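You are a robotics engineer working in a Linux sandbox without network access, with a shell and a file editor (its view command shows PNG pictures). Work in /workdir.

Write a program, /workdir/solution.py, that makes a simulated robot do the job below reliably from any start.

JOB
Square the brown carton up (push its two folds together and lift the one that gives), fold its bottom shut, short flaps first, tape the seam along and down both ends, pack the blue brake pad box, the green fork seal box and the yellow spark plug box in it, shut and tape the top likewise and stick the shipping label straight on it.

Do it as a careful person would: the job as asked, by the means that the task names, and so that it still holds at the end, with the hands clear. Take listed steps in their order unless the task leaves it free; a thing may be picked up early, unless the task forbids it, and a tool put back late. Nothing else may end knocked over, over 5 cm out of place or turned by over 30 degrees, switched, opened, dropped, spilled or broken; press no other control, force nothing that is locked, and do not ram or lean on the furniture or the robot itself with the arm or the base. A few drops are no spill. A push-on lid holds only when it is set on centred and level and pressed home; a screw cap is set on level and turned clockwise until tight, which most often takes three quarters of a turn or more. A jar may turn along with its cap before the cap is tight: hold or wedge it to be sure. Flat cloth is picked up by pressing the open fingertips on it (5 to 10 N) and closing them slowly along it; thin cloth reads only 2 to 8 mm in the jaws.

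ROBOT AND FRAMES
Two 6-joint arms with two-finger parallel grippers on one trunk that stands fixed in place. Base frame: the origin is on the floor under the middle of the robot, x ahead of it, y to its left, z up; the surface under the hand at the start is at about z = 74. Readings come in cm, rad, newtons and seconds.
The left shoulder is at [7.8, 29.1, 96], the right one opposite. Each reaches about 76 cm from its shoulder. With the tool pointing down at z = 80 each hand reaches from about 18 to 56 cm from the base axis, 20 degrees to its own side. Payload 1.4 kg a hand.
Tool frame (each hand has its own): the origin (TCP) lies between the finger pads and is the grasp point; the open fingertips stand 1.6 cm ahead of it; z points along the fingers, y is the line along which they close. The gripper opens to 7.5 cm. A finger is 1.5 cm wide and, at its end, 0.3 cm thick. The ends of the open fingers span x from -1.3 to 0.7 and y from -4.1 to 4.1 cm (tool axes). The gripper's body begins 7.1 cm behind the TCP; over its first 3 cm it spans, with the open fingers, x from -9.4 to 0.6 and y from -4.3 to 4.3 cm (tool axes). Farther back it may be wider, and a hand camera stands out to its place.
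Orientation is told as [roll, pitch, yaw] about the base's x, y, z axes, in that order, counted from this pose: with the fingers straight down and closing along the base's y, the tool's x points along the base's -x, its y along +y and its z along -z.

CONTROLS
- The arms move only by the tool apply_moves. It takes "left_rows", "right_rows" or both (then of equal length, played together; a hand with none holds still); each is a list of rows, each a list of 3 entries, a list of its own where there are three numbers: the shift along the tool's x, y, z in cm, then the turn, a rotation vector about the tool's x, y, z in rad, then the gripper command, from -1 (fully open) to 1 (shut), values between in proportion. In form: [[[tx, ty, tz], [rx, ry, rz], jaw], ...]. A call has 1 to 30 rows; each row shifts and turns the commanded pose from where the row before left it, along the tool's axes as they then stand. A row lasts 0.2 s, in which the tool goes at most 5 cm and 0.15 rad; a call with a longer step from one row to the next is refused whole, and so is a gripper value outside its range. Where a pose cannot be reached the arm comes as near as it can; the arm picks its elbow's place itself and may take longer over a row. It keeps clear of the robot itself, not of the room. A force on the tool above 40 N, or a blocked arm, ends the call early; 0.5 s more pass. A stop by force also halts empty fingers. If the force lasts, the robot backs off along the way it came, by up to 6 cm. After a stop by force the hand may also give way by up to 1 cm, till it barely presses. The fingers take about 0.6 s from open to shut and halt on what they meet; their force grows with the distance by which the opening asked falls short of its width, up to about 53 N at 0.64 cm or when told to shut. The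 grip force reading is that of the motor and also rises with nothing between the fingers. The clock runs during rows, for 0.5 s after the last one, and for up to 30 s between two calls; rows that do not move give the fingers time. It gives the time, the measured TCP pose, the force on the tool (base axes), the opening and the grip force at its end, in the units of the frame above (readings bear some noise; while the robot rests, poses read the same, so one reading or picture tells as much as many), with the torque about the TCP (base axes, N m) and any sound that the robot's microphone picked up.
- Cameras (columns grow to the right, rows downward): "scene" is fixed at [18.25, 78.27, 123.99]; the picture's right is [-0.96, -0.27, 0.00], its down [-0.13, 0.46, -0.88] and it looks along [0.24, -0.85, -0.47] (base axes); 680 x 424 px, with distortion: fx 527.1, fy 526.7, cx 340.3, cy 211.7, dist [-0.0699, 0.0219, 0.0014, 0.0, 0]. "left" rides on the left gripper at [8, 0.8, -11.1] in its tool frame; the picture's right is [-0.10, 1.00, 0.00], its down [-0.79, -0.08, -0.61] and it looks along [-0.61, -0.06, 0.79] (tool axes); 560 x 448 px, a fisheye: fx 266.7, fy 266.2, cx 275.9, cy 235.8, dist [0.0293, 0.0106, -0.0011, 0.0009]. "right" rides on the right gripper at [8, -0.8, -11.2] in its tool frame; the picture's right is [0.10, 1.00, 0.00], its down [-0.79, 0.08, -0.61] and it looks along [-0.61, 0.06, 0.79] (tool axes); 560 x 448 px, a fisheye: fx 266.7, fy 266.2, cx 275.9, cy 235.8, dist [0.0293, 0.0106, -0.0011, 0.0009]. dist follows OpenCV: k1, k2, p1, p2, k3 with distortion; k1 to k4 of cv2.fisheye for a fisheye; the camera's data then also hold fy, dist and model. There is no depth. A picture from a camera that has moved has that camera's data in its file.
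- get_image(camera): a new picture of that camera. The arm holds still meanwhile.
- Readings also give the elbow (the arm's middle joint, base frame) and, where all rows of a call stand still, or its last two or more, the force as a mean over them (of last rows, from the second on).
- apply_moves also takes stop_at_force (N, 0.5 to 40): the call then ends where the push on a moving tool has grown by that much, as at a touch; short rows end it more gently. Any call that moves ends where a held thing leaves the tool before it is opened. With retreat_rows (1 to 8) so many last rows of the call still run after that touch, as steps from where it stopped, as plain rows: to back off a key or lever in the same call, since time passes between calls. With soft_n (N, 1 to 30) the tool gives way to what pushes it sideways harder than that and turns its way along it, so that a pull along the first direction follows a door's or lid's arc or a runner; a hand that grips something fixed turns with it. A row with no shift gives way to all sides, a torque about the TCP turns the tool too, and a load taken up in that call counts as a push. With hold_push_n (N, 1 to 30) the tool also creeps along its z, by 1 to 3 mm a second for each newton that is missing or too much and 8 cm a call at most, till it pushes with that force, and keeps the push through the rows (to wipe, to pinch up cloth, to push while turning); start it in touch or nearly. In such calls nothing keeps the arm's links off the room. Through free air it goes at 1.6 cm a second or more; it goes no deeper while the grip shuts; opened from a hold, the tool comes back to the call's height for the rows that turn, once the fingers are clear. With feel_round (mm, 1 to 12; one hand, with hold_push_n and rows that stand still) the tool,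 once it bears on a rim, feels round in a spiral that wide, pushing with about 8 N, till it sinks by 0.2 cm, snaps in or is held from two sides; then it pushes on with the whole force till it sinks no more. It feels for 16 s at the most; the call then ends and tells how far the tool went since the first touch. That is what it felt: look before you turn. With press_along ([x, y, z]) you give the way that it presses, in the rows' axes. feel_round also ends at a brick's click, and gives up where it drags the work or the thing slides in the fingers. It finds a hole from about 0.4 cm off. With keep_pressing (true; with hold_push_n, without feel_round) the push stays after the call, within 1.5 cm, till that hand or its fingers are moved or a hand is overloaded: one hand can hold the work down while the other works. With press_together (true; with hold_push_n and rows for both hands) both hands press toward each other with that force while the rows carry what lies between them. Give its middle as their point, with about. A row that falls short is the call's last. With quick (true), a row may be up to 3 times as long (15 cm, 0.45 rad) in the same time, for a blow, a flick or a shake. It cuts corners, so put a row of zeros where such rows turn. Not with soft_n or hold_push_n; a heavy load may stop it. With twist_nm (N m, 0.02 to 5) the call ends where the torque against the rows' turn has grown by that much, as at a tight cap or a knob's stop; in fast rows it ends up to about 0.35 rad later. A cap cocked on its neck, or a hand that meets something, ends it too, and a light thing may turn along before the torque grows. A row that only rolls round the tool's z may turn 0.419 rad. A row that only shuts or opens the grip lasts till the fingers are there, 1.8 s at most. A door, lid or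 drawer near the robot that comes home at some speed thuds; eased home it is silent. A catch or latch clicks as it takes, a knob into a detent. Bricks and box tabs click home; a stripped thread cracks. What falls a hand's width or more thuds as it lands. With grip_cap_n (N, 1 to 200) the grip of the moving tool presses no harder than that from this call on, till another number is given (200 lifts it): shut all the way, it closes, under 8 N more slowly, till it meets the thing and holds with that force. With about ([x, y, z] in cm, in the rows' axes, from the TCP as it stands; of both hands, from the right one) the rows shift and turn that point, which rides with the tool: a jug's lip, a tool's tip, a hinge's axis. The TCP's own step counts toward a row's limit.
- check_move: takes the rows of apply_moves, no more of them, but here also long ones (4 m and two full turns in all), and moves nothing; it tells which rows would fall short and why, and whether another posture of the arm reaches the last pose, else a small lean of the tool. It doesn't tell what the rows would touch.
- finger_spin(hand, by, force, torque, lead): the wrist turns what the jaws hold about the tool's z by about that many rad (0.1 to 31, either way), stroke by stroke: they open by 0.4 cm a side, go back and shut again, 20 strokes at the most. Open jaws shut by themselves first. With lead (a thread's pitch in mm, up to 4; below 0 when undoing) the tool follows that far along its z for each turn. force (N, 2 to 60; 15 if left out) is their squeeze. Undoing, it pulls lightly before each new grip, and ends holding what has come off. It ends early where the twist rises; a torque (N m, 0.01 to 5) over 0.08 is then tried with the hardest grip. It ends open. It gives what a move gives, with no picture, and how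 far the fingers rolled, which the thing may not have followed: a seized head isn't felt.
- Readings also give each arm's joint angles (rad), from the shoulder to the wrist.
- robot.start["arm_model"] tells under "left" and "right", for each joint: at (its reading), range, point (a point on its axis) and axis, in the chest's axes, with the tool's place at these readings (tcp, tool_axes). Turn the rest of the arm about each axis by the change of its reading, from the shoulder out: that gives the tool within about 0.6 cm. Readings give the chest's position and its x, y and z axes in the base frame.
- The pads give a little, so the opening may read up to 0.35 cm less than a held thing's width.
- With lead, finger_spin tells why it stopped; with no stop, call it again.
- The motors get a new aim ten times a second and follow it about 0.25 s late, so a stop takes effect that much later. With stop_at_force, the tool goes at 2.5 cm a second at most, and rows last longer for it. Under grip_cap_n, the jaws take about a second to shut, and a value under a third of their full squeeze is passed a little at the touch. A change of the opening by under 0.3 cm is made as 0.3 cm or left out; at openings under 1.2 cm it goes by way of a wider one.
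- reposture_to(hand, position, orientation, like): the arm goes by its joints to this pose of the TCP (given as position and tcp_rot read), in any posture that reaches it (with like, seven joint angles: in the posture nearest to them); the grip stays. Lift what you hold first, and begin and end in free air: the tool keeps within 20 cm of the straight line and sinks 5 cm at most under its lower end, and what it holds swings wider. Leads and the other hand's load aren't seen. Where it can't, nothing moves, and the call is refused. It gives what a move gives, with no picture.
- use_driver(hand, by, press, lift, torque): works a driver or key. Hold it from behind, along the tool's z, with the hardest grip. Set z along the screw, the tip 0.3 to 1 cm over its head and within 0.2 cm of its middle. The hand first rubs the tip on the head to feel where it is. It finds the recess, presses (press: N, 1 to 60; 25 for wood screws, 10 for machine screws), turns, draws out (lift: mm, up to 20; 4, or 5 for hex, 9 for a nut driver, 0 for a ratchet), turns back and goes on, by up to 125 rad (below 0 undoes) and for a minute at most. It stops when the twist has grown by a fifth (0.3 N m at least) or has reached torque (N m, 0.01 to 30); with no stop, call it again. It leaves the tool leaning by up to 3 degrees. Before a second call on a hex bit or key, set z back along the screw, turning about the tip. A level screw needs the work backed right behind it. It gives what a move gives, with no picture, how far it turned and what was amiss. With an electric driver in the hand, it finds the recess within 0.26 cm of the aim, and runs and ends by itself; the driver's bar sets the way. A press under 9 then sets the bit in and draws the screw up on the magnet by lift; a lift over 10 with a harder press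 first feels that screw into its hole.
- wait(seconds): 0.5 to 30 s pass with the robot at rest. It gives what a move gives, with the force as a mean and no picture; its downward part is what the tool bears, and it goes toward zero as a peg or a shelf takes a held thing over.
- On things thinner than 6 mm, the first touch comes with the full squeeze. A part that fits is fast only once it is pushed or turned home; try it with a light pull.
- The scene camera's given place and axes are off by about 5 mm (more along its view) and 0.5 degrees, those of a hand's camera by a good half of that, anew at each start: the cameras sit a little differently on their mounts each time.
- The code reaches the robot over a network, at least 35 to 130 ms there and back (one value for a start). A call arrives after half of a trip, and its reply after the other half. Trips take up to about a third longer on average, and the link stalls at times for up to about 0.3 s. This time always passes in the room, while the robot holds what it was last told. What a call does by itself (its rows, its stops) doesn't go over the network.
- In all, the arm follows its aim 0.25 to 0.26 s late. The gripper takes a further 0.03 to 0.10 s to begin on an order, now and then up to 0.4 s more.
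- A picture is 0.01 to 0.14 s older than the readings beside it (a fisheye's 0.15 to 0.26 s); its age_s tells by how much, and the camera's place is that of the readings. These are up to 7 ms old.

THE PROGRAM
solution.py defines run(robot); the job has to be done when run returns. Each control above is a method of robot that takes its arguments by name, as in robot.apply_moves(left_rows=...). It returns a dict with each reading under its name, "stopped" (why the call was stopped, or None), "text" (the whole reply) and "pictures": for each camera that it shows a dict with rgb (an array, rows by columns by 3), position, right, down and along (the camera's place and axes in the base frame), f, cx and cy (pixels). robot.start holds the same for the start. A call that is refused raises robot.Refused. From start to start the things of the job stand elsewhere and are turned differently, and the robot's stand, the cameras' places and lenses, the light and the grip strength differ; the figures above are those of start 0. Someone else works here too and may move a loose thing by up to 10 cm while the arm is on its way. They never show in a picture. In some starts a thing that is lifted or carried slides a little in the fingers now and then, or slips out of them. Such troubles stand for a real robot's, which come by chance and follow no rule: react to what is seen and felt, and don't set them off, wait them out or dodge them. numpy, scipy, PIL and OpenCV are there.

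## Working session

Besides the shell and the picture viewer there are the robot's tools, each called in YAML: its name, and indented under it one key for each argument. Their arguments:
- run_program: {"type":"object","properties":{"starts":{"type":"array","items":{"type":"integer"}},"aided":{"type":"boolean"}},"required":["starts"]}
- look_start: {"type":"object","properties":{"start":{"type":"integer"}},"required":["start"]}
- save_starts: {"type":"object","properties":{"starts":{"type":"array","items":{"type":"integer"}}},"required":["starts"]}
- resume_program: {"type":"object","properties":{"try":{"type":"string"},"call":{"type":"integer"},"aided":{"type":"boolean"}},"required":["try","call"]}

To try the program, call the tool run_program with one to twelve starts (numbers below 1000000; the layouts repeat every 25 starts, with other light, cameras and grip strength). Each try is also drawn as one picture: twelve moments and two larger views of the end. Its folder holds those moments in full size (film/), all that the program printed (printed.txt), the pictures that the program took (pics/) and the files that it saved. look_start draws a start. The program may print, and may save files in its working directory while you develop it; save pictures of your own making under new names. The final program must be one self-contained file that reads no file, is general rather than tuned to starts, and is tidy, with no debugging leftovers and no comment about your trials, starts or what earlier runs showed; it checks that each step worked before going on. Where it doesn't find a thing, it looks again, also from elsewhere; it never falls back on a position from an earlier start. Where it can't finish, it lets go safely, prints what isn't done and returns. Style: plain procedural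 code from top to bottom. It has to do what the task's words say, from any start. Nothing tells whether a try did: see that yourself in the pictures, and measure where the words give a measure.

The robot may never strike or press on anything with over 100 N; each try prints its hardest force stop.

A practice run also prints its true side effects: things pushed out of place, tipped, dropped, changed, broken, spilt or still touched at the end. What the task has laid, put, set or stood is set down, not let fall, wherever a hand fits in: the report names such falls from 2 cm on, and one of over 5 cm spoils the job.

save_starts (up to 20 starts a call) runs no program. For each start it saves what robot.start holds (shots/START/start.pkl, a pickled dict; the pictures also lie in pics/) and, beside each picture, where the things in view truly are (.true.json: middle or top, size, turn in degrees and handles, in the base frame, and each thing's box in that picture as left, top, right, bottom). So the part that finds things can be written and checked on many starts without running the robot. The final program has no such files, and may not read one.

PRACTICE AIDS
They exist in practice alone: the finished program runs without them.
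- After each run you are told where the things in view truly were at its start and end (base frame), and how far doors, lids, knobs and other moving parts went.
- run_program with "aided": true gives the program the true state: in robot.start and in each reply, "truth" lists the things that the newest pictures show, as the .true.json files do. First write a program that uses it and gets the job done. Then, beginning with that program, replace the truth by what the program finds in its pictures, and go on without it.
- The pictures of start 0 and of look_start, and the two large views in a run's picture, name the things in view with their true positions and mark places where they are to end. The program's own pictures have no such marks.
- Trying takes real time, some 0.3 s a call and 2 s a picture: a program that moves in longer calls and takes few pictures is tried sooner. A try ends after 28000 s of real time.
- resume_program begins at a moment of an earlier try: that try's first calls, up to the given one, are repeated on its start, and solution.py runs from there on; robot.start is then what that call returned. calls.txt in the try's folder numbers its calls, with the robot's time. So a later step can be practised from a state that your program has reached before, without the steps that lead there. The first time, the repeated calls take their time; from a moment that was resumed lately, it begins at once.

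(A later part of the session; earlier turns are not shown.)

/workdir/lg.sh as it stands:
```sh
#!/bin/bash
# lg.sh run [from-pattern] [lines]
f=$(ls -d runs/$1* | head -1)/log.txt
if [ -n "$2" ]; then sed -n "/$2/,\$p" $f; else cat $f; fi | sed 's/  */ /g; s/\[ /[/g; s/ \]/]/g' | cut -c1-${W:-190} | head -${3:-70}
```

```bash
cd /workdir && W=215 ./lg.sh 097_start206 "checkpoint ready" 200 | sed -n '8,26p;50,96p' | cut -c1-215
```

```text
carton [-0.16 0.09 -0.53 1.41] [0.98 0.97 1.] [0.98 0.99 0.98] err [-0.27 -0.52 -0.09] spread 0.19 sq 2.0
in #118 [53.2, -26.3, 74.2] -91.0 0 lw=2 L[49.2 -15.8 74.1] e[-0.7 0.2 -0.3] F[-4 10 6] g0.0 d3.0/3 R[49. -53.6 74.8] e[-0.2 0.7 -0.1] F[4 -9 0] g1.2 d2.6/4
F #119 [53.0, -26.7, 74.3] -89.0 1 lw=2 L[49. -16.2 74.1] e[-0.9 -0.2 -0.4] F[-2 16 7] g0.0 d7.8/13 R[49.1 -52.8 75.6] e[-0.1 1.5 0.4] F[3 -15 -2] g1.4 d7.6/16
a8 #120 [52.9, -26.9, 74.3] -89.0 1 lw=8 L[48.8 -16.3 74.] e[-1.1 -0.3 -0.5] F[-5 23 5] g0.0 d12.0/22 R[49.3 -52.9 77.1] e[-0. 1.3 0.6] F[-1 -19 0] g1.4 d11.2/25
a18 #121 [52.9, -27.0, 74.3] -89.0 1 lw=16 L[48.8 -16.4 74.] e[-1.1 -0.4 -0.4] F[-2 18 5] g0.0 d10.3/19 R[49.2 -52.6 79.1] e[-0.1 1. 0.] F[2 -19 2] g1.4 d9.9/23
a32 #122 [52.9, -27.0, 74.3] -89.0 1 lw=30 L[48.9 -16.5 74.1] e[-1. -0.5 -0.4] F[-6 18 5] g0.0 d6.5/12 R[49.1 -51.2 82.5] e[-0.2 0.9 0.2] F[0 -13 3] g1.4 d7.0/15
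a48 #123 [52.9, -27.1, 74.4] -89.0 1 lw=48 L[48.9 -16.5 74.1] e[-1. -0.5 -0.4] F[-4 12 6] g0.0 d3.8/6 R[49.2 -48.3 86.] e[-0.2 1.1 0.5] F[2 -10 4] g1.3 d4.0/8
a62 #124 [53.0, -27.2, 74.4] -89.0 1 lw=62 L[48.9 -16.5 74.2] e[-1. -0.5 -0.3] F[-1 6 7] g0.0 d2.9/3 R[49.2 -45.5 88.1] e[-0.2 0.9 0.4] F[2 -8 3] g1.3 d2.3/4
nest #125 [53.8, -26.8, 74.4] -85.0 1 lw=56 L[48.9 -16.5 74.2] e[-0.9 -0.5 -0.3] F[-1 6 5] g0.0 d2.9/3 R[51.9 -46.1 87.9] e[0.6 -3.4 0.5] F[1 -11 7] g2.8 d4.1/9
up #126 [53.8, -25.5, 74.4] -83.0 1 lw=58 L[48.6 -15.4 74.2] e[-1.3 0.8 -2.] F[0 3 -3] g0.0 d6.0/8 R[52.4 -44.8 88.2] e[1.1 -2.9 0.4] F[1 -9 6] g2.8 d3.3/7
slid #127 [53.8, -29.8, 74.5] -84.0 2 lw=53 L[48.7 -19.6 74.4] e[-1. 1.6 -2.] F[0 6 1] g0.0 d4.8/10 R[52. -49.8 87.4] e[0.9 -3. -0.4] F[-2 -1 4] g2.9 d3.5/9
a78 #128 [53.9, -29.8, 74.6] -84.0 2 lw=60 R[51.8 -48.6 88.4] e[0.6 -3.2 0.] F[1 -10 8] g2.8 d4.9/11
a95 #131 [55.8, -22.0, 74.9] -98.0 4 lw=19 R[49.5 -41.5 85.1] e[-1.7 -0. -3.8] F[4 -3 0] g2.8 d0.8/2
a118 #132 [55.8, -22.0, 74.9] -98.0 4 lw=19 R[49.6 -37.4 84.1] e[-1.8 -1.3 -3.3] F[3 -2 -1] g2.8 d0.8/2
held #133 [55.8, -22.0, 74.9] -98.0 4 lw=19 L[27.3 36.3 98.5] e[-0.3 0.2 0.] F[2 0 1] g0.0 d0.4/1 R[49.6 -37.4 84.2] e[-1.8 -1.3 -3.2] F[2 -1 0] g2.8 d0.8/2
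free #135 [55.8, -22.0, 74.9] -98.0 4 lw=19 L[27.3 36.3 98.5] e[-0.3 0.2 -0.] F[1 0 2] g0.0 d0.4/1 R[51.4 -45.9 92.2] e[0.2 -0.2 -0.1] F[-2 4 -1] g2.8 d0.4/1
carton [2.15 3.18 -7.56 13.84] [0.33 0.59 0.4] [0.99 0.98 1.] err [0.17 -0.67 -0.91] spread 0.57 sq 18.8
TROUBLE the carton does not stay square
== square_up
== tip_over -1
carton [-0.02 -0.06 -0.06 91.99] [0.97 0.47 0.85] [0.98 0.97 0.99] err [-0.15 -0.55 -0.03] spread 0.08 sq 92.1
decide clamp the carton [63.58 5.07 25.47 28.78] 0.98
decide clamp the carton [66.08 15.76 -3.55 23.39] 0.84
carton [-0.06 -0.16 -0.05 91.85] [0.99 0.76 0.92] [0.98 0.99 0.99] err [-0.21 -0.71 -0.03] spread 0.09 sq 92.1
clamp #209 [55.2, -30.8, 74.2] -89.0 0 fb=1 lw=86 L[52.5 -17.2 80.5] e[0.2 -0.1 0.5] F[-2 12 2] g7.4 d5.4/9 R[53.2 -47. 81.1] e[0.2 -0. -0.] F[3 -10 -1] g7.4 d4.8/10
force 8.0
half #210 [45.1, -28.5, 83.9] -87.0 45 fb=1 lw=80 L[47.8 -14.8 89.] e[0. -0.1 -0.6] F[-1 8 -3] g7.4 d7.4/12 R[49.7 -44.3 91.1] e[0.3 0.4 0.5] F[-1 -6 -1] g7.4 d4.2/9
turned #211 [37.9, -26.1, 88.5] -83.0 92 fb=1 lw=80 L[44.2 -12.3 88.9] e[-0.2 -0.1 -0.3] F[-6 12 -1] g7.4 d4.1/8 R[47.2 -41.7 89.9] e[0.4 0.3 0.3] F[-4 -6 -2] g7.4 d4.2/9
down #212 [37.6, -25.8, 87.4] -84.0 92 fb=1 lw=80 L[44. -12.2 88.2] e[-0.4 -0. 0.1] F[-1 8 2] g7.4 d3.6/8 R[46.8 -41.7 88.5] e[0.1 0.4 -0.1] F[-1 -7 0] g7.4 d4.1/9
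free #214 [38.0, -25.8, 86.6] -84.0 90 fb=1 lw=80 L[44.4 -9. 88.] e[0.2 0.1 -0.2] F[5 -4 0] g7.5 d1.4/2 R[46.8 -45.1 88.6] e[0. -0.1 0.] F[-5 4 -1] g7.5 d0.7/1
carton [-0.11 0.12 3.35 80.1] [0.99 0.76 0.89] [1. 0.96 0.98] err [-0.02 -0.58 0.] spread 0.07 sq 80.2
checkpoint stand call 220
== fold_right_flap 152
carton [-0.04 -0.06 0.13 100.68] [0.93 0.94 0.9] [0.99 0.98 0.98] err [-0.06 -0.63 0.] spread 0.12 sq 80.2
decide clamp the carton [34.86 34.39 0.49 30.81] 1.0
decide clamp the carton [57.92 65.83 -5.86 15.85] 1.0
carton [-0.01 0.23 0.17 101.39] [0.94 0.81 0.74] [0.99 0.98 0.99] err [-0.07 -0.4 0.] spread 0.16 sq 80.2
clamp #239 [38.0, -26.0, 86.6] -84.0 90 fb=1 lw=83 L[45.4 -11.8 88.7] e[0.1 -0. 0.2] F[-4 13 0] g7.4 d5.1/9 R[48.1 -41.8 89.4] e[0.1 -0. -0.2] F[4 -11 -2] g7.4 d4.7/10
force 8.000000000000002
half #240 [39.0, -29.8, 87.3] -68.0 87 fb=1 lw=83 L[42.3 -14.1 89.5] e[-0.7 -0.9 0.] F[-6 9 -2] g7.4 d6.5/12 R[52.4 -42.4 90.6] e[0.2 -0.5 -0.1] F[1 -5 0] g7.4 d5.4/14
turned #241 [41.4, -33.1, 87.0] -49.0 83 fb=1 lw=80 L[39.6 -17.6 89.9] e[-0.6 -1.4 0.4] F[-8 10 0] g7.4 d4.6/11 R[57.9 -41.2 90.6] e[0.5 -0.3 -0.1] F[3 -3 -1] g7.4 d4.8/14
down #242 [41.2, -33.0, 86.6] -49.0 85 fb=1 ft=3 lw=81 L[39.4 -17.2 89.1] e[-0.8 -1.1 0.6] F[-5 5 3] g7.4 d3.9/11 R[57.7 -40.9 90.1] e[0.4 0.1 0.4] F[4 -4 3] g7.4 d4.9/13
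free #244 [40.9, -32.9, 86.6] -50.0 90 fb=1 ft=1 lw=81 L[38.1 -14. 88.3] e[-0.4 -0.3 -0.2] F[3 -3 0] g7.5 d1.3/2 R[59.3 -43.5 90.] e[0.2 -0.1 0.3] F[-3 4 0] g7.5 d0.9/2
carton [-0.24 -0.29 4.41 98.78] [0.91 0.59 0.97] [0.99 0.98 0.99] err [0.05 -0.44 0.] spread 0.11 sq 81.3
decide hold the carton [62.22 6.22] 0.52
carton [-0.04 -0.07 0.26 98.94] [0.92 0.73 1.] [0.98 0.99 0.99] err [0.02 -0.51 0.] spread 0.09 sq 81.3
pinch #262 [41.2, -32.6, 86.6] -50.0 90 ft=1 lw=81 L[38.1 -29.7 97.3] e[0.2 0. 0.1] F[1 -3 1] g0.3 d1.9/4 R[27.5 -44.4 98.6] e[-0.1 -0.2 0.1] F[-2 1 -2] g7.5 d0.3/1
plan fold a short flap 0.87 -15:[21, -8, 1] 40:[22, 1, 1] 65:[22, 1, 1] 90:[22, 1, 1] 123:[22, 1, 1] 152:[24, 1, 1]
a0 #266 [41.2, -32.6, 86.6] -50.0 90 rb=7 ft=1 lw=81 L[38. -29.7 97.2] e[0.1 0. 0.1] F[0 -1 1] g0.3 d0.5/1 R[51.2 -44.2 97.4] e[-0.1 0.8 -0.2] F[7 -3 2] g7.2 d1.7/2
a12 #267 [41.2, -32.6, 86.6] -50.0 90 rb=11 ft=1 lw=83 L[38.1 -29.6 97.2] e[0.2 0. 0.1] F[0 0 1] g0.3 d0.5/1 R[50.9 -43.6 97.3] e[0.1 0.3 -0.1] F[6 -4 2] g7.2 d2.1/3
a30 #268 [41.2, -32.6, 86.6] -50.0 90 rb=18 ft=1 lw=87 L[38.1 -29.6 97.2] e[0.2 0. 0.1] F[1 -4 4] g0.3 d0.7/1 R[50.3 -42.8 97.1] e[0.4 -0.4 0.5] F[6 -5 4] g7.2 d2.6/5
a60 #269 [41.7, -32.1, 86.6] -48.0 90 fb=-1 rb=26 ft=-2 lw=85 L[38.3 -29.4 97.3] e[0.4 0.3 0.2] F[-1 1 3] g0.3 d1.2/2 R[52.6 -40.7 95.4] e[1.1 -2.1 1.3] F[-3 -3 3] g7.2 d4.0/8
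TROUBLE a short flap does not give
== fold_right_flap 152
carton [0.04 1.33 2.22 95.8] [0.75 0.69 0.85] [0.97 0.98 0.99] err [-0.17 -0.58 0.] spread 0.08 sq 85.3
decide hold the carton [61.92 6.3] 0.56
carton [-0.03 -0.03 -0.51 94.75] [0.74 0.69 0.96] [0.98 0.98 1.] err [-0.2 -0.61 0.] spread 0.10 sq 85.3
pinch #292 [41.6, -32.1, 86.7] -49.0 90 rb=9 ft=-1 lw=85 L[38.2 -29.1 97.3] e[0.1 -0. 0.1] F[3 -4 1] g0.3 d0.7/2 R[27.5 -44.4 98.6] e[-0. -0.1 0.] F[-2 2 -2] g7.5 d0.4/1
plan fold a short flap 0.71 -15:[20, -7, 1] 40:[23, 5, 1] 65:[24, 5, 1] 90:[24, 5, 1] 123:[23, 5, 1] 152:[24, 5, 1]
a0 #295 [41.5, -32.1, 86.7] -49.0 90 rb=13 lw=85 L[38.2 -29. 97.2] e[0. 0. 0.1] F[0 -1 0] g0.3 d1.0/1 R[51.2 -42.8 97.1] e[-0.9 0.7 -0.4] F[4 -2 0] g7.5 d1.6/2
a12 #296 [41.5, -32.1, 86.6] -49.0 90 rb=15 lw=85 L[38.2 -29. 97.2] e[0. 0. 0.1] F[0 0 0] g0.3 d1.0/1 R[51.1 -42.5 97.] e[-0.3 -0. -0.2] F[6 -4 2] g7.4 d1.8/3
a30 #297 [41.5, -32.1, 86.6] -49.0 90 rb=22 lw=85 L[38.2 -29. 97.2] e[0. 0. 0.1] F[-4 4 0] g0.3 d0.8/1 R[50.8 -41.8 96.8] e[0.4 -0.8 0.4] F[6 -4 4] g7.4 d2.4/6
a60 #298 [42.0, -31.7, 86.6] -48.0 90 bb=-2 fb=-1 rb=50 ft=-2 lw=85 L[38.5 -28.7 97.2] e[0.3 0.3 0.1] F[-3 4 0] g0.3 d0.4/1 R[51.9 -38.6 94.7] e[0.1 -1.4 0.8] F[-6 -3 4] g7.4 d3.0/5
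a90 #299 [42.5, -31.2, 86.6] -47.0 90 bb=-7 fb=-1 rb=66 ft=-4 lw=84 L[38.7 -28.6 97.2] e[0.5 0.5 0.1] F[1 0 0] g0.3 d0.7/2 R[52.9 -37.1 93.4] e[-0.4 -1.3 2.4] F[0 -4 13] g7.5 d3.7/4
TROUBLE a short flap does not give
== fold_right_flap 152
```

```bash
cd /workdir && W=200 ./lg.sh 097_start204 "checkpoint stand" 45 | cut -c1-200 | sed -n '9,45p'; W=200 ./lg.sh 097_start202 "checkpoint yellow" 42 | sed -n '5,42p' | grep -v "^carton\|^decide"
```

```text
half #189 [39.2, -25.2, 87.4] -72.0 89 fb=1 rb=1 lt=1 lw=88 L[43.3 -8.2 90.3] e[0.2 -0.7 0.8] F[0 5 -2] g7.4 d5.5/11 R[52.8 -36.6 90.1] e[0.2 -0.6 -0.3] F[-1 -6 0] g7.4 d5.6/13
turned #190 [41.5, -28.3, 87.0] -54.0 86 fb=1 rb=1 lt=1 lw=88 L[40.4 -10.9 90.1] e[-0.2 -0.8 0.5] F[-7 11 0] g7.4 d4.7/11 R[58. -35.1 90.2] e[0.2 -0.3 -0.3] F[0 -3 -1] g7.4 d5.2/13
down #191 [41.3, -28.0, 86.7] -54.0 90 fb=1 rb=1 ft=2 lt=1 lw=87 L[40.2 -10.4 89.] e[-0.4 -0.2 0.5] F[-5 6 2] g7.4 d4.4/11 R[57.9 -34.5 89.7] e[0.1 0.3 0.2] F[4 -6 3] g7.4 d5.0/13
free #193 [41.3, -28.0, 86.6] -54.0 90 fb=1 rb=1 ft=2 lt=1 lw=87 L[38.6 -8. 88.6] e[-0.3 -0.2 0.1] F[2 -3 0] g7.5 d1.0/2 R[59.6 -37.4 89.5] e[0. -0.2 -0.] F[-6 4 -2] g7.5 d0.6/1
carton [0.05 -0.16 1.4 94.12] [0.8 0.7 0.88] [0.99 0.98 0.99] err [0.54 0.64 0.] spread 0.10 sq 87.4
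decide hold the carton [52.02 7.] 1.0
carton [-0.08 0.14 -0.11 92.82] [0.98 0.53 0.96] [0.99 0.99 1.] err [0.46 0.78 0.] spread 0.08 sq 87.4
pinch #212 [41.3, -27.9, 86.7] -55.0 90 rb=1 ft=1 lt=1 lw=87 L[38.5 -22.8 97.1] e[0. -0.1 0.2] F[3 -6 4] g0.3 d1.8/4 R[27.4 -44.2 98.7] e[-0.2 0.1 0.2] F[-1 2 -1] g7.5 d0.5/1
plan fold a short flap 0.64 -15:[22, 1, 2] 40:[19, 3, 2] 65:[19, 3, 2] 90:[16, 3, 2] 123:[16, 3, 2] 152:[19, 3, 2]
a0 #217 [41.4, -27.9, 86.7] -55.0 90 rb=6 ft=1 lt=1 lw=87 L[38.5 -22.7 97.] e[0. 0. 0.2] F[1 -2 2] g0.3 d0.5/0 R[51.6 -38.4 96.9] e[-0. 0.3 -0.3] F[6 -3 2] g7.2 d1.9/2
a12 #218 [41.3, -27.9, 86.7] -55.0 90 rb=12 ft=1 lt=1 lw=87 L[38.5 -22.7 97.] e[0. 0. 0.2] F[0 -1 2] g0.3 d0.5/0 R[51.2 -37.8 96.8] e[0.3 -0.2 -0.2] F[7 -4 2] g7.2 d2.2/3
a30 #219 [41.4, -27.8, 86.7] -54.0 90 rb=15 ft=1 lt=1 lw=86 L[38.5 -22.7 97.] e[0.1 0.1 0.1] F[-1 1 2] g0.3 d0.5/1 R[51. -37.3 96.8] e[1.1 -1.2 0.5] F[6 -5 4] g7.2 d3.1/5
a60 #220 [41.9, -27.4, 86.6] -54.0 90 bb=-2 rb=55 ft=-2 lt=1 lw=85 L[38.8 -22.5 97.] e[0.4 0.3 0.1] F[1 -1 4] g0.3 d0.9/2 R[51. -34. 94.4] e[-0.6 -1.4 0.4] F[-5 -2 3] g7.2 d2.9/4
a90 #221 [42.3, -27.1, 86.6] -53.0 90 bb=-2 fb=-1 rb=96 ft=-5 lt=1 lw=87 L[39.1 -22.2 97.] e[0.7 0.5 0.2] F[0 0 0] g0.3 d1.7/4 R[51.1 -32.5 90.9] e[-1.1 -0.6 -0.2] F[-2 -1 5] g7.2 d2.1/1
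k106 #222 [42.3, -27.0, 86.6] -53.0 90 bb=-2 fb=-1 rb=103 ft=-5 lt=1 lw=87 L[39.1 -22.2 97.] e[0.7 0.5 0.1] F[0 0 1] g0.3 d1.7/4 R[51.2 -32.4 90.3] e[-0.8 -0.6 0.7] F[4 -2 6] g6.9 d1.2/2
k123 #223 [42.3, -27.1, 86.6] -53.0 90 bb=-2 fb=-1 rb=126 ft=-4 lt=1 lw=87 L[39.1 -22.3 97.] e[0.6 0.5 0.1] F[-1 -1 0] g0.3 d1.7/3 R[51.5 -31.9 88.] e[-0.7 0.1 0.] F[-3 1 4] g6.3 d1.9/1
k135 #224 [42.2, -27.1, 86.6] -53.0 90 bb=-2 fb=-1 rb=139 ft=-3 lt=1 lw=87 L[39.1 -22.3 97.] e[0.6 0.5 0.1] F[0 -1 1] g0.3 d1.7/3 R[51.8 -31.8 87.5] e[-0.8 0.3 -0.4] F[-7 1 1] g3.9 d1.6/2
k152 #225 [42.2, -27.1, 86.6] -53.0 90 bb=-2 fb=-1 rb=158 ft=-3 lt=1 lw=88 L[39.1 -22.3 97.] e[0.6 0.5 0.1] F[1 -1 2] g0.3 d1.7/3 R[52.2 -32.3 87.3] e[-0.9 0.2 -0.7] F[-7 2 1] g2.0 d1.5/2
free #229 [42.2, -27.1, 86.6] -53.0 90 bb=-1 rb=104 ft=-2 lt=1 lw=87 L[39. -22.3 97.] e[0.6 0.5 0.1] F[1 -1 -1] g0.3 d1.7/3 R[52.4 -31.9 95.1] e[0.2 0. -0.] F[-5 0 -2] g7.2 d0.6/2
== push_left_flap
carton [0.7 0.86 0.7 92.42] [0.86 0.75 0.93] [0.98 0.99 1.] err [0.31 0.63 0.] spread 0.06 sq 87.4
decide hold the carton [28.83 7.] 1.0
carton [-0.01 0.05 0.01 92.44] [0.89 0.72 0.6] [0.98 0.98 0.96] err [0.3 0.69 0.] spread 0.06 sq 87.4
pinch #247 [42.3, -27.0, 86.6] -54.0 90 bb=-1 rb=99 ft=-1 lt=1 lw=87 L[35.2 -11.9 100.9] e[-0.1 0.3 0.1] F[2 -3 1] g7.5 d0.8/1 R[47.4 -32.8 96.4] e[0.1 0. 0.] F[3 -1 4] g0.3 d0.6/1
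plan fold a short flap 0.79 -15:[-9, 9, 21, 1] 30:[-9, 9, 21, 1] 50:[-9, 9, 21, 1] 70:[-7, 7, 15, 1] 100:[-5, 6, 21, 1] 128:[-7, 2, 13, 1]
a0 #250 [42.3, -27.0, 86.6] -54.0 90 bb=-1 lb=2 rb=99 ft=-1 lt=1 lw=87 L[37.4 -16.6 98.] e[-0.1 -0.1 0.4] F[-2 3 1] g0.0 d0.8/1 R[47.4 -32.7 96.4] e[0.1 0.1 0.] F[0 -2 2] g0.3 d2.1/4
a12 #251 [42.3, -27.0, 86.6] -54.0 90 bb=-1 lb=11 rb=99 ft=-1 lt=1 lw=87 L[38. -17.4 97.9] e[-0.3 0. 0.] F[-2 2 -1] g0.0 d1.4/1 R[47.4 -32.7 96.4] e[0.1 0.1 0.] F[3 -3 2] g0.3 d2.1/4
a30 #252 [42.3, -27.0, 86.6] -54.0 90 bb=-1 lb=29 rb=99 ft=-1 lt=1 lw=87 L[39.1 -19. 97.3] e[-0.5 0.1 -0.2] F[-4 5 2] g0.0 d1.6/3 R[47.4 -32.7 96.4] e[0.1 0.1 0.] F[3 -3 1] g0.3 d1.9/4
a60 #253 [42.5, -26.8, 86.6] -55.0 90 bb=-1 lb=58 rb=96 ft=-1 lt=1 lw=88 L[41.9 -20.5 95.4] e[-1.4 -0.8 -0.] F[-5 4 3] g0.0 d3.8/6 R[47.5 -32.7 96.4] e[0.2 0.1 0.1] F[2 -2 1] g0.3 d1.4/3
a90 #254 [42.7, -26.7, 86.6] -55.0 90 bb=-1 fb=-1 lb=86 rb=96 bt=1 ft=-1 lt=1 lw=89 L[44.6 -19.6 92.4] e[-0.5 -0.4 0.2] F[-3 3 3] g0.0 d4.2/7 R[47.6 -32.7 96.4] e[0.2 0.1 0.] F[0 -1 0] g0.3 d0.7/1
a128 #255 [42.7, -26.8, 86.6] -55.0 90 bb=-1 lb=120 rb=96 bt=1 ft=-1 lt=1 lw=89 L[44.5 -18.1 89.1] e[0.1 -0.3 0.6] F[-3 3 2] g0.0 d4.6/8 R[47.5 -32.8 96.4] e[0.2 0. 0.] F[1 1 2] g0.3 d0.4/1
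free #257 [42.5, -26.8, 86.6] -54.0 90 bb=-1 lb=76 rb=96 ft=-1 lt=1 lw=90 L[40.7 -19.7 96.1] e[-0.2 0.3 -0.6] F[2 -3 -1] g0.0 d2.0/3 R[47.5 -32.8 96.4] e[0.2 -0. -0.] F[2 1 1] g0.3 d0.4/1
== crimp_left_flap 152
carton [0.26 0.46 -0.48 90.43] [0.91 0.7 0.97] [0.99 0.98 0.99] err [0.37 0.74 0.] spread 0.08 sq 89.5
plan fold a short flap 1.0 90:[1, 10, 4] 123:[1, 10, 4] 152:[5, 12, 3]
carton [-0.27 -0.06 0.86 91.25] [0.93 0.9 0.8] [0.98 0.97] err [0.09 0.68 0.] spread 0.17 sq 89.5
a90 #275 [42.5, -26.8, 86.6] -54.0 90 bb=-1 lb=93 rb=96 bt=1 lt=1 lw=89 L[27.2 36.3 98.5] e[-0.4 0.1 -0.] F[2 -1 1] g7.5 d0.3/1 R[40. -16.2 90.5] e[-0.1 0.2 -0.2] F[3 2 3] g7.2 d0.4/2
pinch #815 [53.9, -20.6, 79.2] -55.0 90 bb=90 lt=1 rt=1 lw=90 L[37.6 -24.4 89.2] e[-0.1 0.1 -0.2] F[1 -1 0] g0.3 d1.9/4 R[27.5 -44.5 98.4] e[-0.1 -0.2 -0.1] F[-1 1 -1] g7.2 d0.3/0
plan fold a short flap 1.0 -15:[18, 10, 4] 40:[12, 12, 4] 65:[10, 12, 4] 90:[8, 12, 4] 123:[7, 12, 4] 148:[10, 12, 3]
a0 #820 [53.9, -20.6, 79.2] -55.0 90 bb=90 lt=1 rt=8 lw=90 L[37.6 -24.3 89.1] e[-0. 0.2 -0.3] F[-2 2 0] g0.3 d0.6/1 R[50.8 -40.2 89.2] e[-0.3 0.3 -0.2] F[6 -5 0] g7.2 d1.9/2
a12 #821 [53.9, -20.6, 79.2] -55.0 90 bb=90 lt=1 rt=12 lw=90 L[37.6 -24.3 89.1] e[-0. 0.2 -0.3] F[-1 0 0] g0.3 d0.6/1 R[50.5 -39.8 89.2] e[0.1 -0.3 -0.] F[7 -5 1] g7.2 d2.2/3
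a30 #822 [53.9, -20.6, 79.2] -55.0 90 bb=90 lt=1 rt=25 lw=90 L[37.6 -24.3 89.2] e[-0. 0.2 -0.2] F[-1 0 -1] g0.3 d0.6/1 R[49.7 -38.7 88.7] e[0.3 -0.6 0.3] F[5 -5 2] g7.2 d2.2/4
a60 #823 [53.9, -20.6, 79.2] -55.0 90 bb=90 lt=1 rt=61 lw=90 L[37.6 -24.3 89.2] e[-0. 0.2 -0.2] F[0 -1 0] g0.3 d1.0/2 R[48.7 -36. 86.1] e[-1.3 -0.8 -0.1] F[-4 -3 4] g7.2 d1.8/2
a90 #824 [53.9, -20.6, 79.2] -55.0 90 bb=90 lt=1 rt=86 lw=90 L[37.6 -24.4 89.2] e[-0.1 0.2 -0.2] F[0 0 0] g0.3 d1.9/4 R[48.5 -35.2 83.4] e[-1.6 -0.3 0.2] F[-5 -2 3] g7.2 d2.5/3
k106 #825 [53.9, -20.5, 79.2] -55.0 90 bb=90 lt=1 rt=102 lw=90 L[37.6 -24.3 89.2] e[-0.1 0.2 -0.2] F[1 0 0] g0.3 d1.9/4 R[48.5 -35.1 82.] e[-1.4 -0.4 0.2] F[-2 -1 5] g7.0 d2.3/1
k123 #826 [53.9, -20.5, 79.2] -55.0 90 bb=90 lt=1 rt=121 lw=90 L[37.6 -24.3 89.2] e[-0. 0.2 -0.2] F[0 0 0] g0.3 d1.9/4 R[48.9 -35.1 80.2] e[-1.2 -0.1 0.] F[-2 0 4] g6.3 d2.0/1
k135 #827 [53.9, -20.3, 79.2] -54.0 90 bb=90 lt=1 rt=136 lw=90 L[37.7 -24.3 89.2] e[-0. 0.2 -0.2] F[-1 0 0] g0.3 d1.8/4 R[49.3 -35.2 80.1] e[-1.3 -0.2 -0.3] F[-1 0 2] g3.8 d1.4/3
k148 #828 [54.2, -19.9, 79.2] -54.0 90 bb=90 lt=1 rt=146 lw=90 L[37.8 -24.1 89.2] e[0.2 0.4 -0.3] F[0 0 -1] g0.3 d1.7/4 R[50. -35.2 79.9] e[-1.2 -0. -0.5] F[-8 2 0] g2.7 d1.7/4
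free #832 [54.2, -19.9, 79.2] -54.0 90 bb=90 lt=1 rt=89 lw=90 L[37.8 -24.1 89.2] e[0.2 0.4 -0.2] F[2 -1 0] g0.3 d1.7/4 R[50.1 -34.6 86.9] e[-0. 0.3 -0.3] F[-1 0 -1] g7.2 d1.4/1
== push_left_flap
pinch #853 [54.2, -19.9, 79.2] -54.0 90 bb=90 fb=90 rb=90 lt=1 rt=88 lw=90 L[34.8 -16. 95.4] e[0.1 0.2 0.3] F[2 -4 1] g7.5 d0.5/1 R[45.2 -33.9 88.5] e[-0.3 0.1 -0.3] F[0 1 4] g0.3 d1.5/3
plan fold a short flap 1.0 -15:[0, 2, 0, 0] 30:[0, 2, 0, 0] 50:[0, 2, 0, 0] 70:[0, 2, 0, 0] 100:[0, 2, 0, 0] 128:[0, 2, 0, 0]
a0 #858 [54.2, -19.9, 79.2] -54.0 90 bb=90 lb=90 rb=90 lt=1 rt=88 lw=90 L[36.7 -18.5 91.1] e[0.2 -0.6 1.3] F[-1 4 1] g0.0 d1.5/2 R[45.1 -33.8 88.5] e[-0.4 0.3 -0.3] F[1 0 4] g0.3 d2.2/6
a12 #859 [54.2, -19.9, 79.2] -54.0 90 bb=90 lb=90 rb=90 lt=9 rt=88 lw=90 L[37.3 -19.4 91.1] e[0. -0.3 0.9] F[-1 2 0] g0.0 d0.9/1 R[45.1 -33.8 88.5] e[-0.4 0.3 -0.3] F[1 -1 4] g0.3 d2.2/6
a30 #860 [54.2, -19.9, 79.2] -54.0 90 bb=90 lb=90 rb=90 lt=24 rt=88 lw=90 L[38.3 -20.9 90.6] e[-0.2 -0.2 0.6] F[-4 5 2] g0.0 d2.1/3 R[45.1 -33.8 88.5] e[-0.4 0.2 -0.3] F[-1 0 3] g0.3 d2.0/5
a60 #861 [54.2, -19.9, 79.2] -54.0 90 bb=90 lb=90 rb=90 lt=54 rt=88 lw=90 L[40.6 -22.8 88.5] e[-1.7 -1.4 0.5] F[-6 4 3] g0.0 d4.1/6 R[45.1 -33.9 88.5] e[-0.4 0.2 -0.3] F[0 0 4] g0.3 d1.7/4
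a90 #862 [54.4, -20.0, 79.2] -55.0 90 bb=90 fb=90 lb=90 lt=77 rt=88 lw=90 L[43.7 -22. 86.1] e[-1.3 -1.7 1.3] F[-4 2 3] g0.0 d5.8/9 R[45.2 -33.9 88.5] e[-0.3 0.2 -0.3] F[-3 2 3] g0.3 d1.5/3
TROUBLE a short flap does not give
== push_left_flap
pinch #884 [54.5, -20.0, 79.2] -55.0 90 bb=90 fb=90 rb=90 lt=44 rt=88 lw=90 L[42. -10.9 95.9] e[0.2 -0.1 -0.] F[0 1 1] g7.5 d1.8/4 R[45.5 -34.2 88.7] e[0. -0.1 -0.1] F[4 -1 3] g0.3 d0.6/1
plan fold a short flap 1.0 -15:[-1, 2, 0, 0] 30:[-1, 2, 0, 0] 50:[-1, 2, 0, 0] 70:[-1, 2, 0, 0] 100:[-1, 2, 0, 0] 128:[-1, 2, 0, 0]
a0 #888 [54.5, -20.1, 79.3] -55.0 90 bb=90 lb=90 rb=90 lt=44 rt=88 lw=90 L[37.3 -18.5 91.5] e[0.3 -0.5 1.6] F[-2 3 1] g0.0 d1.7/2 R[45.5 -34. 88.7] e[-0.1 0.1 -0.1] F[4 -1 2] g0.3 d1.3/3
a12 #889 [54.5, -20.1, 79.3] -55.0 90 bb=90 lb=90 rb=90 lt=44 rt=88 lw=90 L[37.8 -19.6 91.1] e[0.1 -0.4 0.9] F[0 -1 -2] g0.0 d1.0/0 R[45.5 -34. 88.7] e[-0.1 0.1 -0.1] F[4 -1 2] g0.3 d1.3/3
a30 #890 [54.5, -20.1, 79.3] -55.0 90 bb=90 lb=90 rb=90 lt=44 rt=88 lw=90 L[38.8 -21.2 90.6] e[-0. -0.3 0.5] F[-2 3 1] g0.0 d1.8/3 R[45.5 -34. 88.7] e[-0.1 0.1 -0.1] F[4 0 2] g0.3 d1.1/3
a60 #891 [54.6, -20.1, 79.2] -56.0 90 bb=90 lb=90 rb=90 bt=-1 lt=59 rt=88 lw=90 L[41.9 -22.1 88.] e[-0.8 -0.5 -0.] F[-4 3 2] g0.0 d3.0/5 R[45.5 -34.1 88.7] e[-0. 0. -0.1] F[2 1 0] g0.3 d0.6/1
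a90 #892 [54.8, -20.1, 79.2] -56.0 90 bb=90 fb=90 lb=90 bt=-1 lt=84 rt=88 lw=90 L[44.4 -21.7 85.4] e[-1. -1.3 0.6] F[-4 3 3] g0.0 d5.0/8 R[45.5 -34.1 88.7] e[-0. -0. -0.1] F[-1 1 0] g0.3 d0.6/1
a128 #893 [54.8, -20.1, 79.2] -56.0 90 bb=90 fb=90 lb=90 bt=-1 lt=116 rt=88 lw=90 L[44.6 -19.8 82.3] e[0. -0.6 1.] F[-3 3 3] g0.0 d5.4/9 R[45.5 -34.1 88.6] e[-0. 0. -0.2] F[-2 3 0] g0.3 d1.6/4
free #895 [54.7, -20.1, 79.2] -56.0 90 bb=90 lb=90 rb=90 bt=-1 lt=73 rt=88 lw=90 L[39.7 -21.9 89.1] e[-0.5 -0.1 -0.2] F[3 -3 -1] g0.0 d1.6/3 R[45.5 -34.2 88.6] e[-0. -0. -0.2] F[-2 2 0] g0.3 d1.6/4
```

```bash
cd /workdir && W=200 ./lg.sh 097_start206 "checkpoint ready" 300 | sed -n '140,192p' | cut -c1-200; sed -n '114,117p' runs/097_start217/calls.txt | cut -c1-200
```

```text
k106 #418 [40.6, -33.8, 86.6] -52.0 90 bb=1 lb=110 rb=96 bt=1 lt=1 lw=87 L[27.3 36.1 98.8] e[-0.3 -0. 0.3] F[2 0 1] g7.5 d0.4/1 R[38.2 -24.6 88.9] e[-0.2 -0. -0.3] F[-1 0 2] g6.8 d0.9/1
k123 #419 [40.6, -33.7, 86.6] -53.0 90 bb=1 lb=122 rb=96 bt=1 lt=1 lw=87 L[27.3 36.1 98.7] e[-0.3 -0. 0.2] F[1 0 0] g7.5 d0.4/1 R[38.1 -24.6 87.6] e[-0.2 -0.2 -0.1] F[-1 -1 3] g6.5 d1.3/2
k135 #420 [40.4, -33.5, 86.6] -54.0 90 bb=1 lb=133 rb=96 bt=1 lt=1 lw=88 L[27.3 36.1 98.7] e[-0.3 -0. 0.2] F[1 1 1] g7.5 d0.4/1 R[38. -24.1 87.5] e[-0.3 -0.2 -0.3] F[4 0 1] g4.1 d0.4/1
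 !! 421 ['0.4/1', '0.6/2'] stopped in row 4 (right hand): the held thing left the tool; the commanded pose is now the measured one
k152 #422 [40.8, -33.4, 86.7] -54.0 90 bb=1 lb=156 rb=95 bt=1 lt=1 lw=88 L[27.3 36.1 98.7] e[-0.3 -0. 0.2] F[0 0 1] g7.5 d0.4/1 R[37.9 -23.3 87.4] e[-0.4 -0. -0.5] F[0 0 -2] g2.0 d1.5/3
free #426 [40.6, -33.0, 86.6] -55.0 90 bb=1 lb=96 rb=95 bt=1 lt=1 lw=87 L[27.3 36.1 98.7] e[-0.3 -0. 0.2] F[0 0 0] g7.5 d0.4/1 R[38.5 -24.4 94.8] e[0.2 0. 0.] F[0 0 -1] g7.2 d1.0/1
== crease 2
carton [0.17 0.48 -2.24 92.61 0.63 1.08] [0.95 0.63 0.78] [1. 0.95 0.99] err [0.01 -0.54 0.] spread 0.07 sq 87.4
decide crease a long flap [75. 9.3 5.5] 1.0
carton [-0.22 -0.02 -0.58 92.14] [0.97 0.63 0.97] [0.99 0.97 0.99] err [-0.2 -0.55 0.] spread 0.11 sq 87.4
pinch #447 [40.5, -33.0, 86.7] -55.0 90 bb=1 lb=94 rb=95 bt=1 lt=1 lw=88 L[36.1 -27.2 97.4] e[-0. -0.1 0.5] F[3 -5 4] g0.3 d5.6/10
a28 #448 [40.7, -32.7, 86.6] -56.0 90 bb=1 fb=26 lb=94 rb=95 bt=4 lt=1 lw=87 L[38.5 -25.5 96.8] e[0.3 0.2 0.5] F[-1 1 9] g0.3 d8.1/13
a56 #449 [40.8, -32.8, 86.6] -56.0 90 bb=1 fb=54 lb=94 rb=95 bt=4 lt=1 lw=88 L[40.4 -24.4 95.] e[0.7 0.2 0.3] F[-2 2 9] g0.3 d8.1/12
a84 #450 [40.8, -32.8, 86.7] -55.0 90 bb=1 fb=81 lb=94 rb=95 bt=3 lt=1 lw=87 L[41.1 -23.8 92.4] e[0.7 0.4 0.2] F[-3 2 9] g0.3 d7.1/11
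free #454 [40.2, -32.0, 86.6] -58.0 90 bb=1 fb=47 lb=94 rb=95 bt=1 ft=1 lt=1 lw=87 L[38.7 -20.3 95.1] e[0.9 0.4 -0.6] F[2 -2 -2] g2.5 d2.0/3
carton [0. 0.63 -2.66 92.47 0.87 44.76] [0.97 0.63 0.87] [0.99 0.93 0.99] err [-0. -0.52 0.] spread 0.07 sq 87.4
== crease 0
carton [0.01 0.05 -0.03 92.55 1.92 49.13] [0.95 0.61 0.96] [1. 0.94 0.99] err [0.01 -0.47 0.] spread 0.08 sq 87.4
decide crease a long flap [80.76 9.46 5.42] 1.0
carton [-0.13 0.03 -0.39 92.22] [0.93 0.84 0.94] [0.99 0.95 0.99] err [-0.12 -0.44 0.] spread 0.11 sq 87.4
pinch #479 [40.1, -32.0, 86.7] -58.0 90 bb=2 fb=47 lb=94 rb=95 bt=1 ft=1 lt=1 lw=88 L[49.2 -18.4 97.3] e[-0.1 -0.1 0.3] F[3 -3 5] g0.3 d5.9/11
 !! 480 ['8.4/13', '0.9/2'] stopped in row 7 (left hand): the arm was blocked; the commanded pose is now the measured one
TROUBLE a move was stopped in row 7 (left hand): the arm was blocked; the commanded pose is now the measured one
== crease 0
carton [-1.14 -0.71 4.96 92.94 10.51 47.98] [0.89 0.57 0.9] [0.98 0.9 1.] err [-0.07 -0.55 0.] spread 0.05 sq 87.4
decide crease a long flap [79.03 9.31 5.36] 1.0
carton [-0.01 0.02 -0.63 92.33] [0.93 0.8 0.9] [0.98 0.95 1.] err [-0.08 -0.53 0.] spread 0.11 sq 87.4
pinch #502 [39.6, -32.9, 86.7] -54.0 90 bb=10 fb=47 lb=94 rb=95 lt=1 lw=87 L[47.1 -19.5 97.3] e[0.3 -0. 0.5] F[-2 2 7] g0.3 d7.3/11
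 !! 503 ['9.1/14', '0.8/2'] stopped in row 7 (left hand): the arm was blocked; the commanded pose is now the measured one
TROUBLE a move was stopped in row 7 (left hand): the arm was blocked; the commanded pose is now the measured one
== crease 0
carton [-0.65 -0.62 6.28 92.8 16.57 48.23] [0.78 0.6 0.87] [0.95 0.89 0.99] err [-0.16 -0.6 0.] spread 0.12 sq 87.4
decide crease a long flap [79.09 9.3 5.33] 1.0
carton [0.05 0.06 0.14 92.78] [0.79 0.79 0.88] [0.99 0.96 1.] err [-0.11 -0.54 0.] spread 0.10 sq 87.4
pinch #524 [39.3, -34.2, 86.7] -48.0 90 bb=17 fb=47 lb=94 rb=95 lt=1 lw=87 L[44.9 -20.5 97.1] e[0.1 -0.2 0.4] F[0 -1 3] g0.3 d4.6/8
a39 #525 [39.3, -34.2, 86.6] -48.0 90 bb=37 fb=47 lb=94 rb=95 lt=1 lw=87 L[43.4 -21.8 96.2] e[-0. -0.3 0.5] F[-2 3 7] g0.3 d6.9/11
a61 #526 [38.6, -35.2, 86.8] -49.0 88 bb=52 fb=47 lb=94 rb=95 ft=3 lt=1 lw=87 L[41.8 -23.5 95.5] e[-0.6 -1. 1.3] F[-3 5 11] g0.3 d7.5/14
a84 #527 [36.1, -37.6, 87.5] -55.0 72 bb=51 fb=47 lb=94 rb=95 ft=-2 lt=1 lw=87 L[38. -26.6 97.6] e[-4. -3.8 5.4] F[-11 7 17] g0.3 d12.3/24
free #531 [40.2, -34.6, 86.6] -34.0 90 bb=31 fb=47 lb=94 rb=95 bt=1 lt=1 lw=90 L[39.3 -19.4 95.1] e[-0. -0.1 -0.3] F[1 -4 -1] g2.5 d1.6/2
carton [-0.32 1. 12.67 92.14 3.41 49.19] [0.75 0.73 0.7] [0.96 0.9 0.94] err [-0.1 -0.57 0.] spread 0.16 sq 88.5
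TROUBLE a long flap has sprung back
== crease 0
carton [-0.03 0.05 0.82 92.1 31.89 48.97] [0.93 0.51 0.84] [0.99 0.91 1.] err [-0.14 -0.52 0.] spread 0.08 sq 88.5
decide clamp the carton [25.24 32.74 -13.11 32.45] 1.0
decide clamp the carton [37.08 37.05 -7.19 -9.47] 0.12
carton [-0.18 0.13 0.2 93.23] [0.91 0.72 0.94] [0.99 0.98 1.] err [-0.19 -0.51 0.] spread 0.06 sq 87.4
clamp #565 [38.8, -33.2, 87.4] -40.0 89 bb=31 fb=51 lb=94 rb=95 lt=1 lw=87 L[32.4 -18. 87.5] e[-0.6 1.3 -0.8] F[-12 15 1] g7.3 d7.1/17 R[56.6 -38.2 91.] e[-0.3 -0.4 0.3] F[12 -10 3] g7.3 d6.7/15
force 8.000000000000002
 !! 566 ['8.7/20', '5.8/12'] stopped in row 4 (left hand): the arm was blocked (hand on something outside); the commanded pose is now the measured one
TROUBLE a move was stopped in row 4 (left hand): the arm was blocked (hand on something outside); the commanded pose is now the measured one
FAILED folded a move was stopped in row 4 (left hand): the arm was blocked (hand on something outside); the commanded pose is now the measured one
114 191.0 s apply_moves
115 192.0 s apply_moves
116 193.4 s apply_moves
117 194.8 s apply_moves
```

```bash
cd /workdir && sed -n '/^def note_carton\|^def find_carton/,$p' src/d_find.py; grep -n "def panels" -A32 src/c_see.py | head -75
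```

```text
def note_carton(place, shape):
    S.place, S.shape, S.room["carton"] = place, shape, panels(place, *shape)


def with_flaps(shape, angles):
    return shape[0], shape[1], tuple(angles.get(k, a) for k, a in enumerate(shape[2]))


def find_carton(cams, place, shape, loose=(), squares=()):
    """The carton's pose and shape near the expected ones, and how well they fit (1: wholly).
    The upper flaps named in loose may stand at other angles, and the corner at any of the angles in squares."""
    fields, hiding = [cardboard(cam) for cam in cams], [b for name in ("feeder", "gun") for b in S.room.get(name, [])]

    def model(x):
        now = with_flaps((x[3], *shape[1:]), dict(zip(loose, x[4:])))
        return resting((place[0] + (x[0], x[1], 0), rot(EZ, x[2]) @ place[1]), now), now

    views = []
    for cam, field in zip(cams, fields):
        v, u = np.nonzero(cam["free"][::9, ::9] > 0.5)
        dirs = rays(cam, 9.0 * np.column_stack([u, v]))
        keep = np.isfinite(depth(cam["position"], dirs, [(place[0], np.eye(3), vec(30, 34, 16))])) | (norm(cam["position"] - place[0]) < 45)
        keep &= np.isinf(depth(cam["position"], dirs, hiding))
        views.append((cam["position"], dirs[keep], 2 * field[9 * v, 9 * u][keep] - 1, min(1.0, 100 / max(1, np.sum(field[9 * v, 9 * u][keep])))))

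    def covered(x):
        now = model(x)
        return [(values[np.isfinite(depth(origin, dirs, panels(now[0], *now[1])))], w) for origin, dirs, values, w in views]

    x = prior = vec(0, 0, 0, shape[0], *(shape[2][k] for k in loose))
    worth = lambda x: sum(values.sum() * w for values, w in covered(x)) - 0.15 * norm(x[:3] / (1, 1, 3))
    for size in (4, 2, 1):
        flaps = [(i, [angle - x[i] for angle in (2, 50, 90) if abs(angle - x[i]) > 20]) for i in range(4, len(x))]
        for i, offsets in ((3, np.array(squares) - x[3]), (1, size * np.arange(-3, 4)), (0, size * np.arange(-3, 4)), (2, 2.5 * size * np.arange(-3, 4)), *flaps):
            x = max([x] + [x + d * np.eye(len(x))[i] for d in offsets], key=worth)

    def build(x):
        now, errors = model(x[:len(prior)]), x[len(prior):].reshape(-1, 3)
        return panels(now[0], *now[1]), [dict(cam, position=cam["position"] + e) for cam, e in zip(cams, errors)]

    start = np.r_[x, np.zeros(3 * len(cams))]
    spread = np.r_[1, 1, 3, 1.5, np.full(len(loose), 6), np.repeat([0.15 if cam["name"] == "scene" else 0.05 for cam in cams], 3)]
    x, shares = fit(build, start, start, spread, fields, (18, 12, 7, 4, 3, 3), hiding=hiding)
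    x = x[:len(prior)]
    inside = [np.mean(values > 0) for values, _ in covered(x) if len(values) > 15]
    log("carton", x, shares, np.array(inside), *dev_carton(*model(x)))
    return *model(x), min(np.sort(shares)[-2:].mean() / 0.7, (np.mean(inside or [0]) - 0.6) / 0.3, 1.0)


def survey(loose=(), squares=()):
    """Look at the carton with the scene's camera and with each free hand, from elsewhere if need be."""
    free = [hand for hand in HANDS if not S.thing[hand]]
    for back, high, turned in ((26, 22, 0), (30, 28, 20), (22, 30, -15)):
        for hand in free:
            travel(hand, vantage(hand, corners(*S.room["carton"]), back, high, turned * side_of(hand)), OPEN)
        stay(*HANDS, n=1)
        place, shape, quality = find_carton([look(name) for name in S.cal], S.place, S.shape, loose, squares)
        if quality > 0.6:
            return note_carton(place, shape)
    raise Trouble("the carton was not found")


def confirm(limit=1.0, least=0.0):
    """Look at the carton from where the hands are, and give up the step if it has moved beyond the limit. A shift under least is not noted."""
    place, shape, quality = find_carton([look(name) for name in S.cal], S.place, S.shape)
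    moved = norm(place[0] - S.place[0]) + 0.15 * norm(turn_of(place[1] @ S.place[1].T))
    if quality > 0.6 and moved > least:
        note_carton(place, shape)
        if moved > limit:
            raise Trouble("the carton has moved")
247:def panels(place, square, bottom=(0, 0, 0, 0), top=(0, 0, 0, 0)):
248-    """Blocks of the front, left, back and right wall, each followed by its bottom and its top flap.
249-    The carton's x runs from its bottom to its top, its y along the front wall, its z toward the back wall."""
250-    lean = WIDE * vec(0, -cos(square), sin(square))
251-    a, b = (LONG * EY - lean) / 2, (-LONG * EY - lean) / 2
252-    ring, out = [b, a, a + lean, b + lean, b], []
253-    for i in range(4):
254-        along = unit(ring[i + 1] - ring[i])
255-        inward = vec(0, -along[2], along[1])
256-        middle = (ring[i] + ring[i + 1] - BOARD * inward) / 2
257-        half, hinge = (WIDE / 2, 4.7) if i % 2 else (LONG / 2, 5.1)
258-        out.append((middle, np.column_stack([EX, along, inward]), vec(hinge, half, BOARD / 2)))
259-        for end, angle in ((-1, bottom[i]), (1, top[i])):
260-            u, n = end * EX * cos(angle) + inward * sin(angle), end * inward * cos(angle) - EX * sin(angle)
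261-            out.append((middle + end * hinge * EX + u * FLAP / 2, np.column_stack([u, along, n]), vec(FLAP / 2, half - 0.3, BOARD / 2)))
262-    return [(place[0] + place[1] @ c, place[1] @ A, s) for c, A, s in out]
263-
264-
265-def resting(place, shape):
266-    """The pose lowered or raised onto the bench."""
267-    return shifted(place, EZ * (TABLE - min(c[2] - np.abs(A[2]) @ s for c, A, s in panels(place, *shape))))
268-
269-
270-def lying(x, y, yaw, square):
271-    """The carton's pose when it lies on its front wall, whose middle is at x, y."""
272-    R = rot(EZ, yaw)
273-    return vec(x, y, TABLE + BOARD) + R @ vec(0, -cos(square), sin(square)) * WIDE / 2, R
```

```bash
cd /workdir && for k in $(seq 0 24); do echo -n "$k: "; grep -h "^spots" /tmp/dry_$k.txt | sed 's/  */ /g; s/gun.*//' | tr '\n' ' '; echo; done | paste - - | sed 's/spots//g'; cat cv.py | head -30; ls runs/097_start217/film | head -20
```

```text
0:  work [ 46. -23. 125.] turning [ 44. -18. 92.]  	1:  work [ 46. -23. 125.] turning [ 44. -18. 92.]  
2:  work [ 47. -25. 125.] turning [ 45. -23. 92.]  	3:  work [ 48. -23. 125.] turning [ 46. -18. 92.]  
4:  work [ 48. -23. 125.] turning [ 46. -18. 92.]  	5:  work [ 46. -26. 125.] turning [ 44. -24. 92.]  
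6:  work [ 48. -29. 125.] turning [ 46. -27. 92.]  	7:  work [ 48. -23. 125.] turning [ 46. -18. 92.]  
8:  work [ 46. -23. 125.] turning [ 44. -19. 92.]  	9:  work [ 46. -23. 125.] turning [ 44. -18. 92.]  
10:  work [ 46. -24. 125.] turning [ 44. -21. 92.]  	11:  work [ 46. -23. 125.] turning [ 44. -21. 92.]  
12:  work [ 46. -23. 125.] turning [ 44. -18. 92.]  	13:  work [ 46. -23. 125.] turning [ 44. -18. 92.]  
14:  work [ 47. -23. 125.] turning [ 45. -18. 92.]  	15:  work [ 48. -23. 125.] turning [ 46. -18. 92.]  
16:  work [ 46. -23. 125.] turning [ 44. -18. 92.]  	17:  work [ 46. -23. 125.] turning [ 44. -28. 92.]  
18:  work [ 46. -23. 125.] turning [ 44. -18. 92.]  	19:  work [ 46. -23. 125.] turning [ 44. -20. 92.]  
20:  work [ 46. -23. 125.] turning [ 44. -18. 92.]  	21:  work [ 48. -23. 125.] turning [ 46. -18. 92.]  
22:  work [ 46. -23. 125.] turning [ 44. -18. 92.]  	23:  work [ 46. -23. 125.] turning [ 44. -18. 92.]  
24:  work [ 46. -23. 125.] turning [ 44. -18. 92.]  	
exec(open('/workdir/L.py').read())
import sys
C=cams_of(sys.argv[1]); print([(k,c['name']) for k,c in C.items()])
ims=[cv2.resize(full(C[int(k)])['rgb'][:,:,::-1],(560,448)) for k in sys.argv[2:]]
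while len(ims)%3: ims.append(0*ims[0])
if ims: cv2.imwrite('/workdir/v/a.png',np.vstack([np.hstack(ims[i:i+3]) for i in range(0,len(ims),3)]))
00_0s.png
01_49s.png
02_91s.png
03_149s.png
04_198s.png
05_287s.png
06_337s.png
07_408s.png
08_452s.png
09_523s.png
10_588s.png
11_659s.png
```

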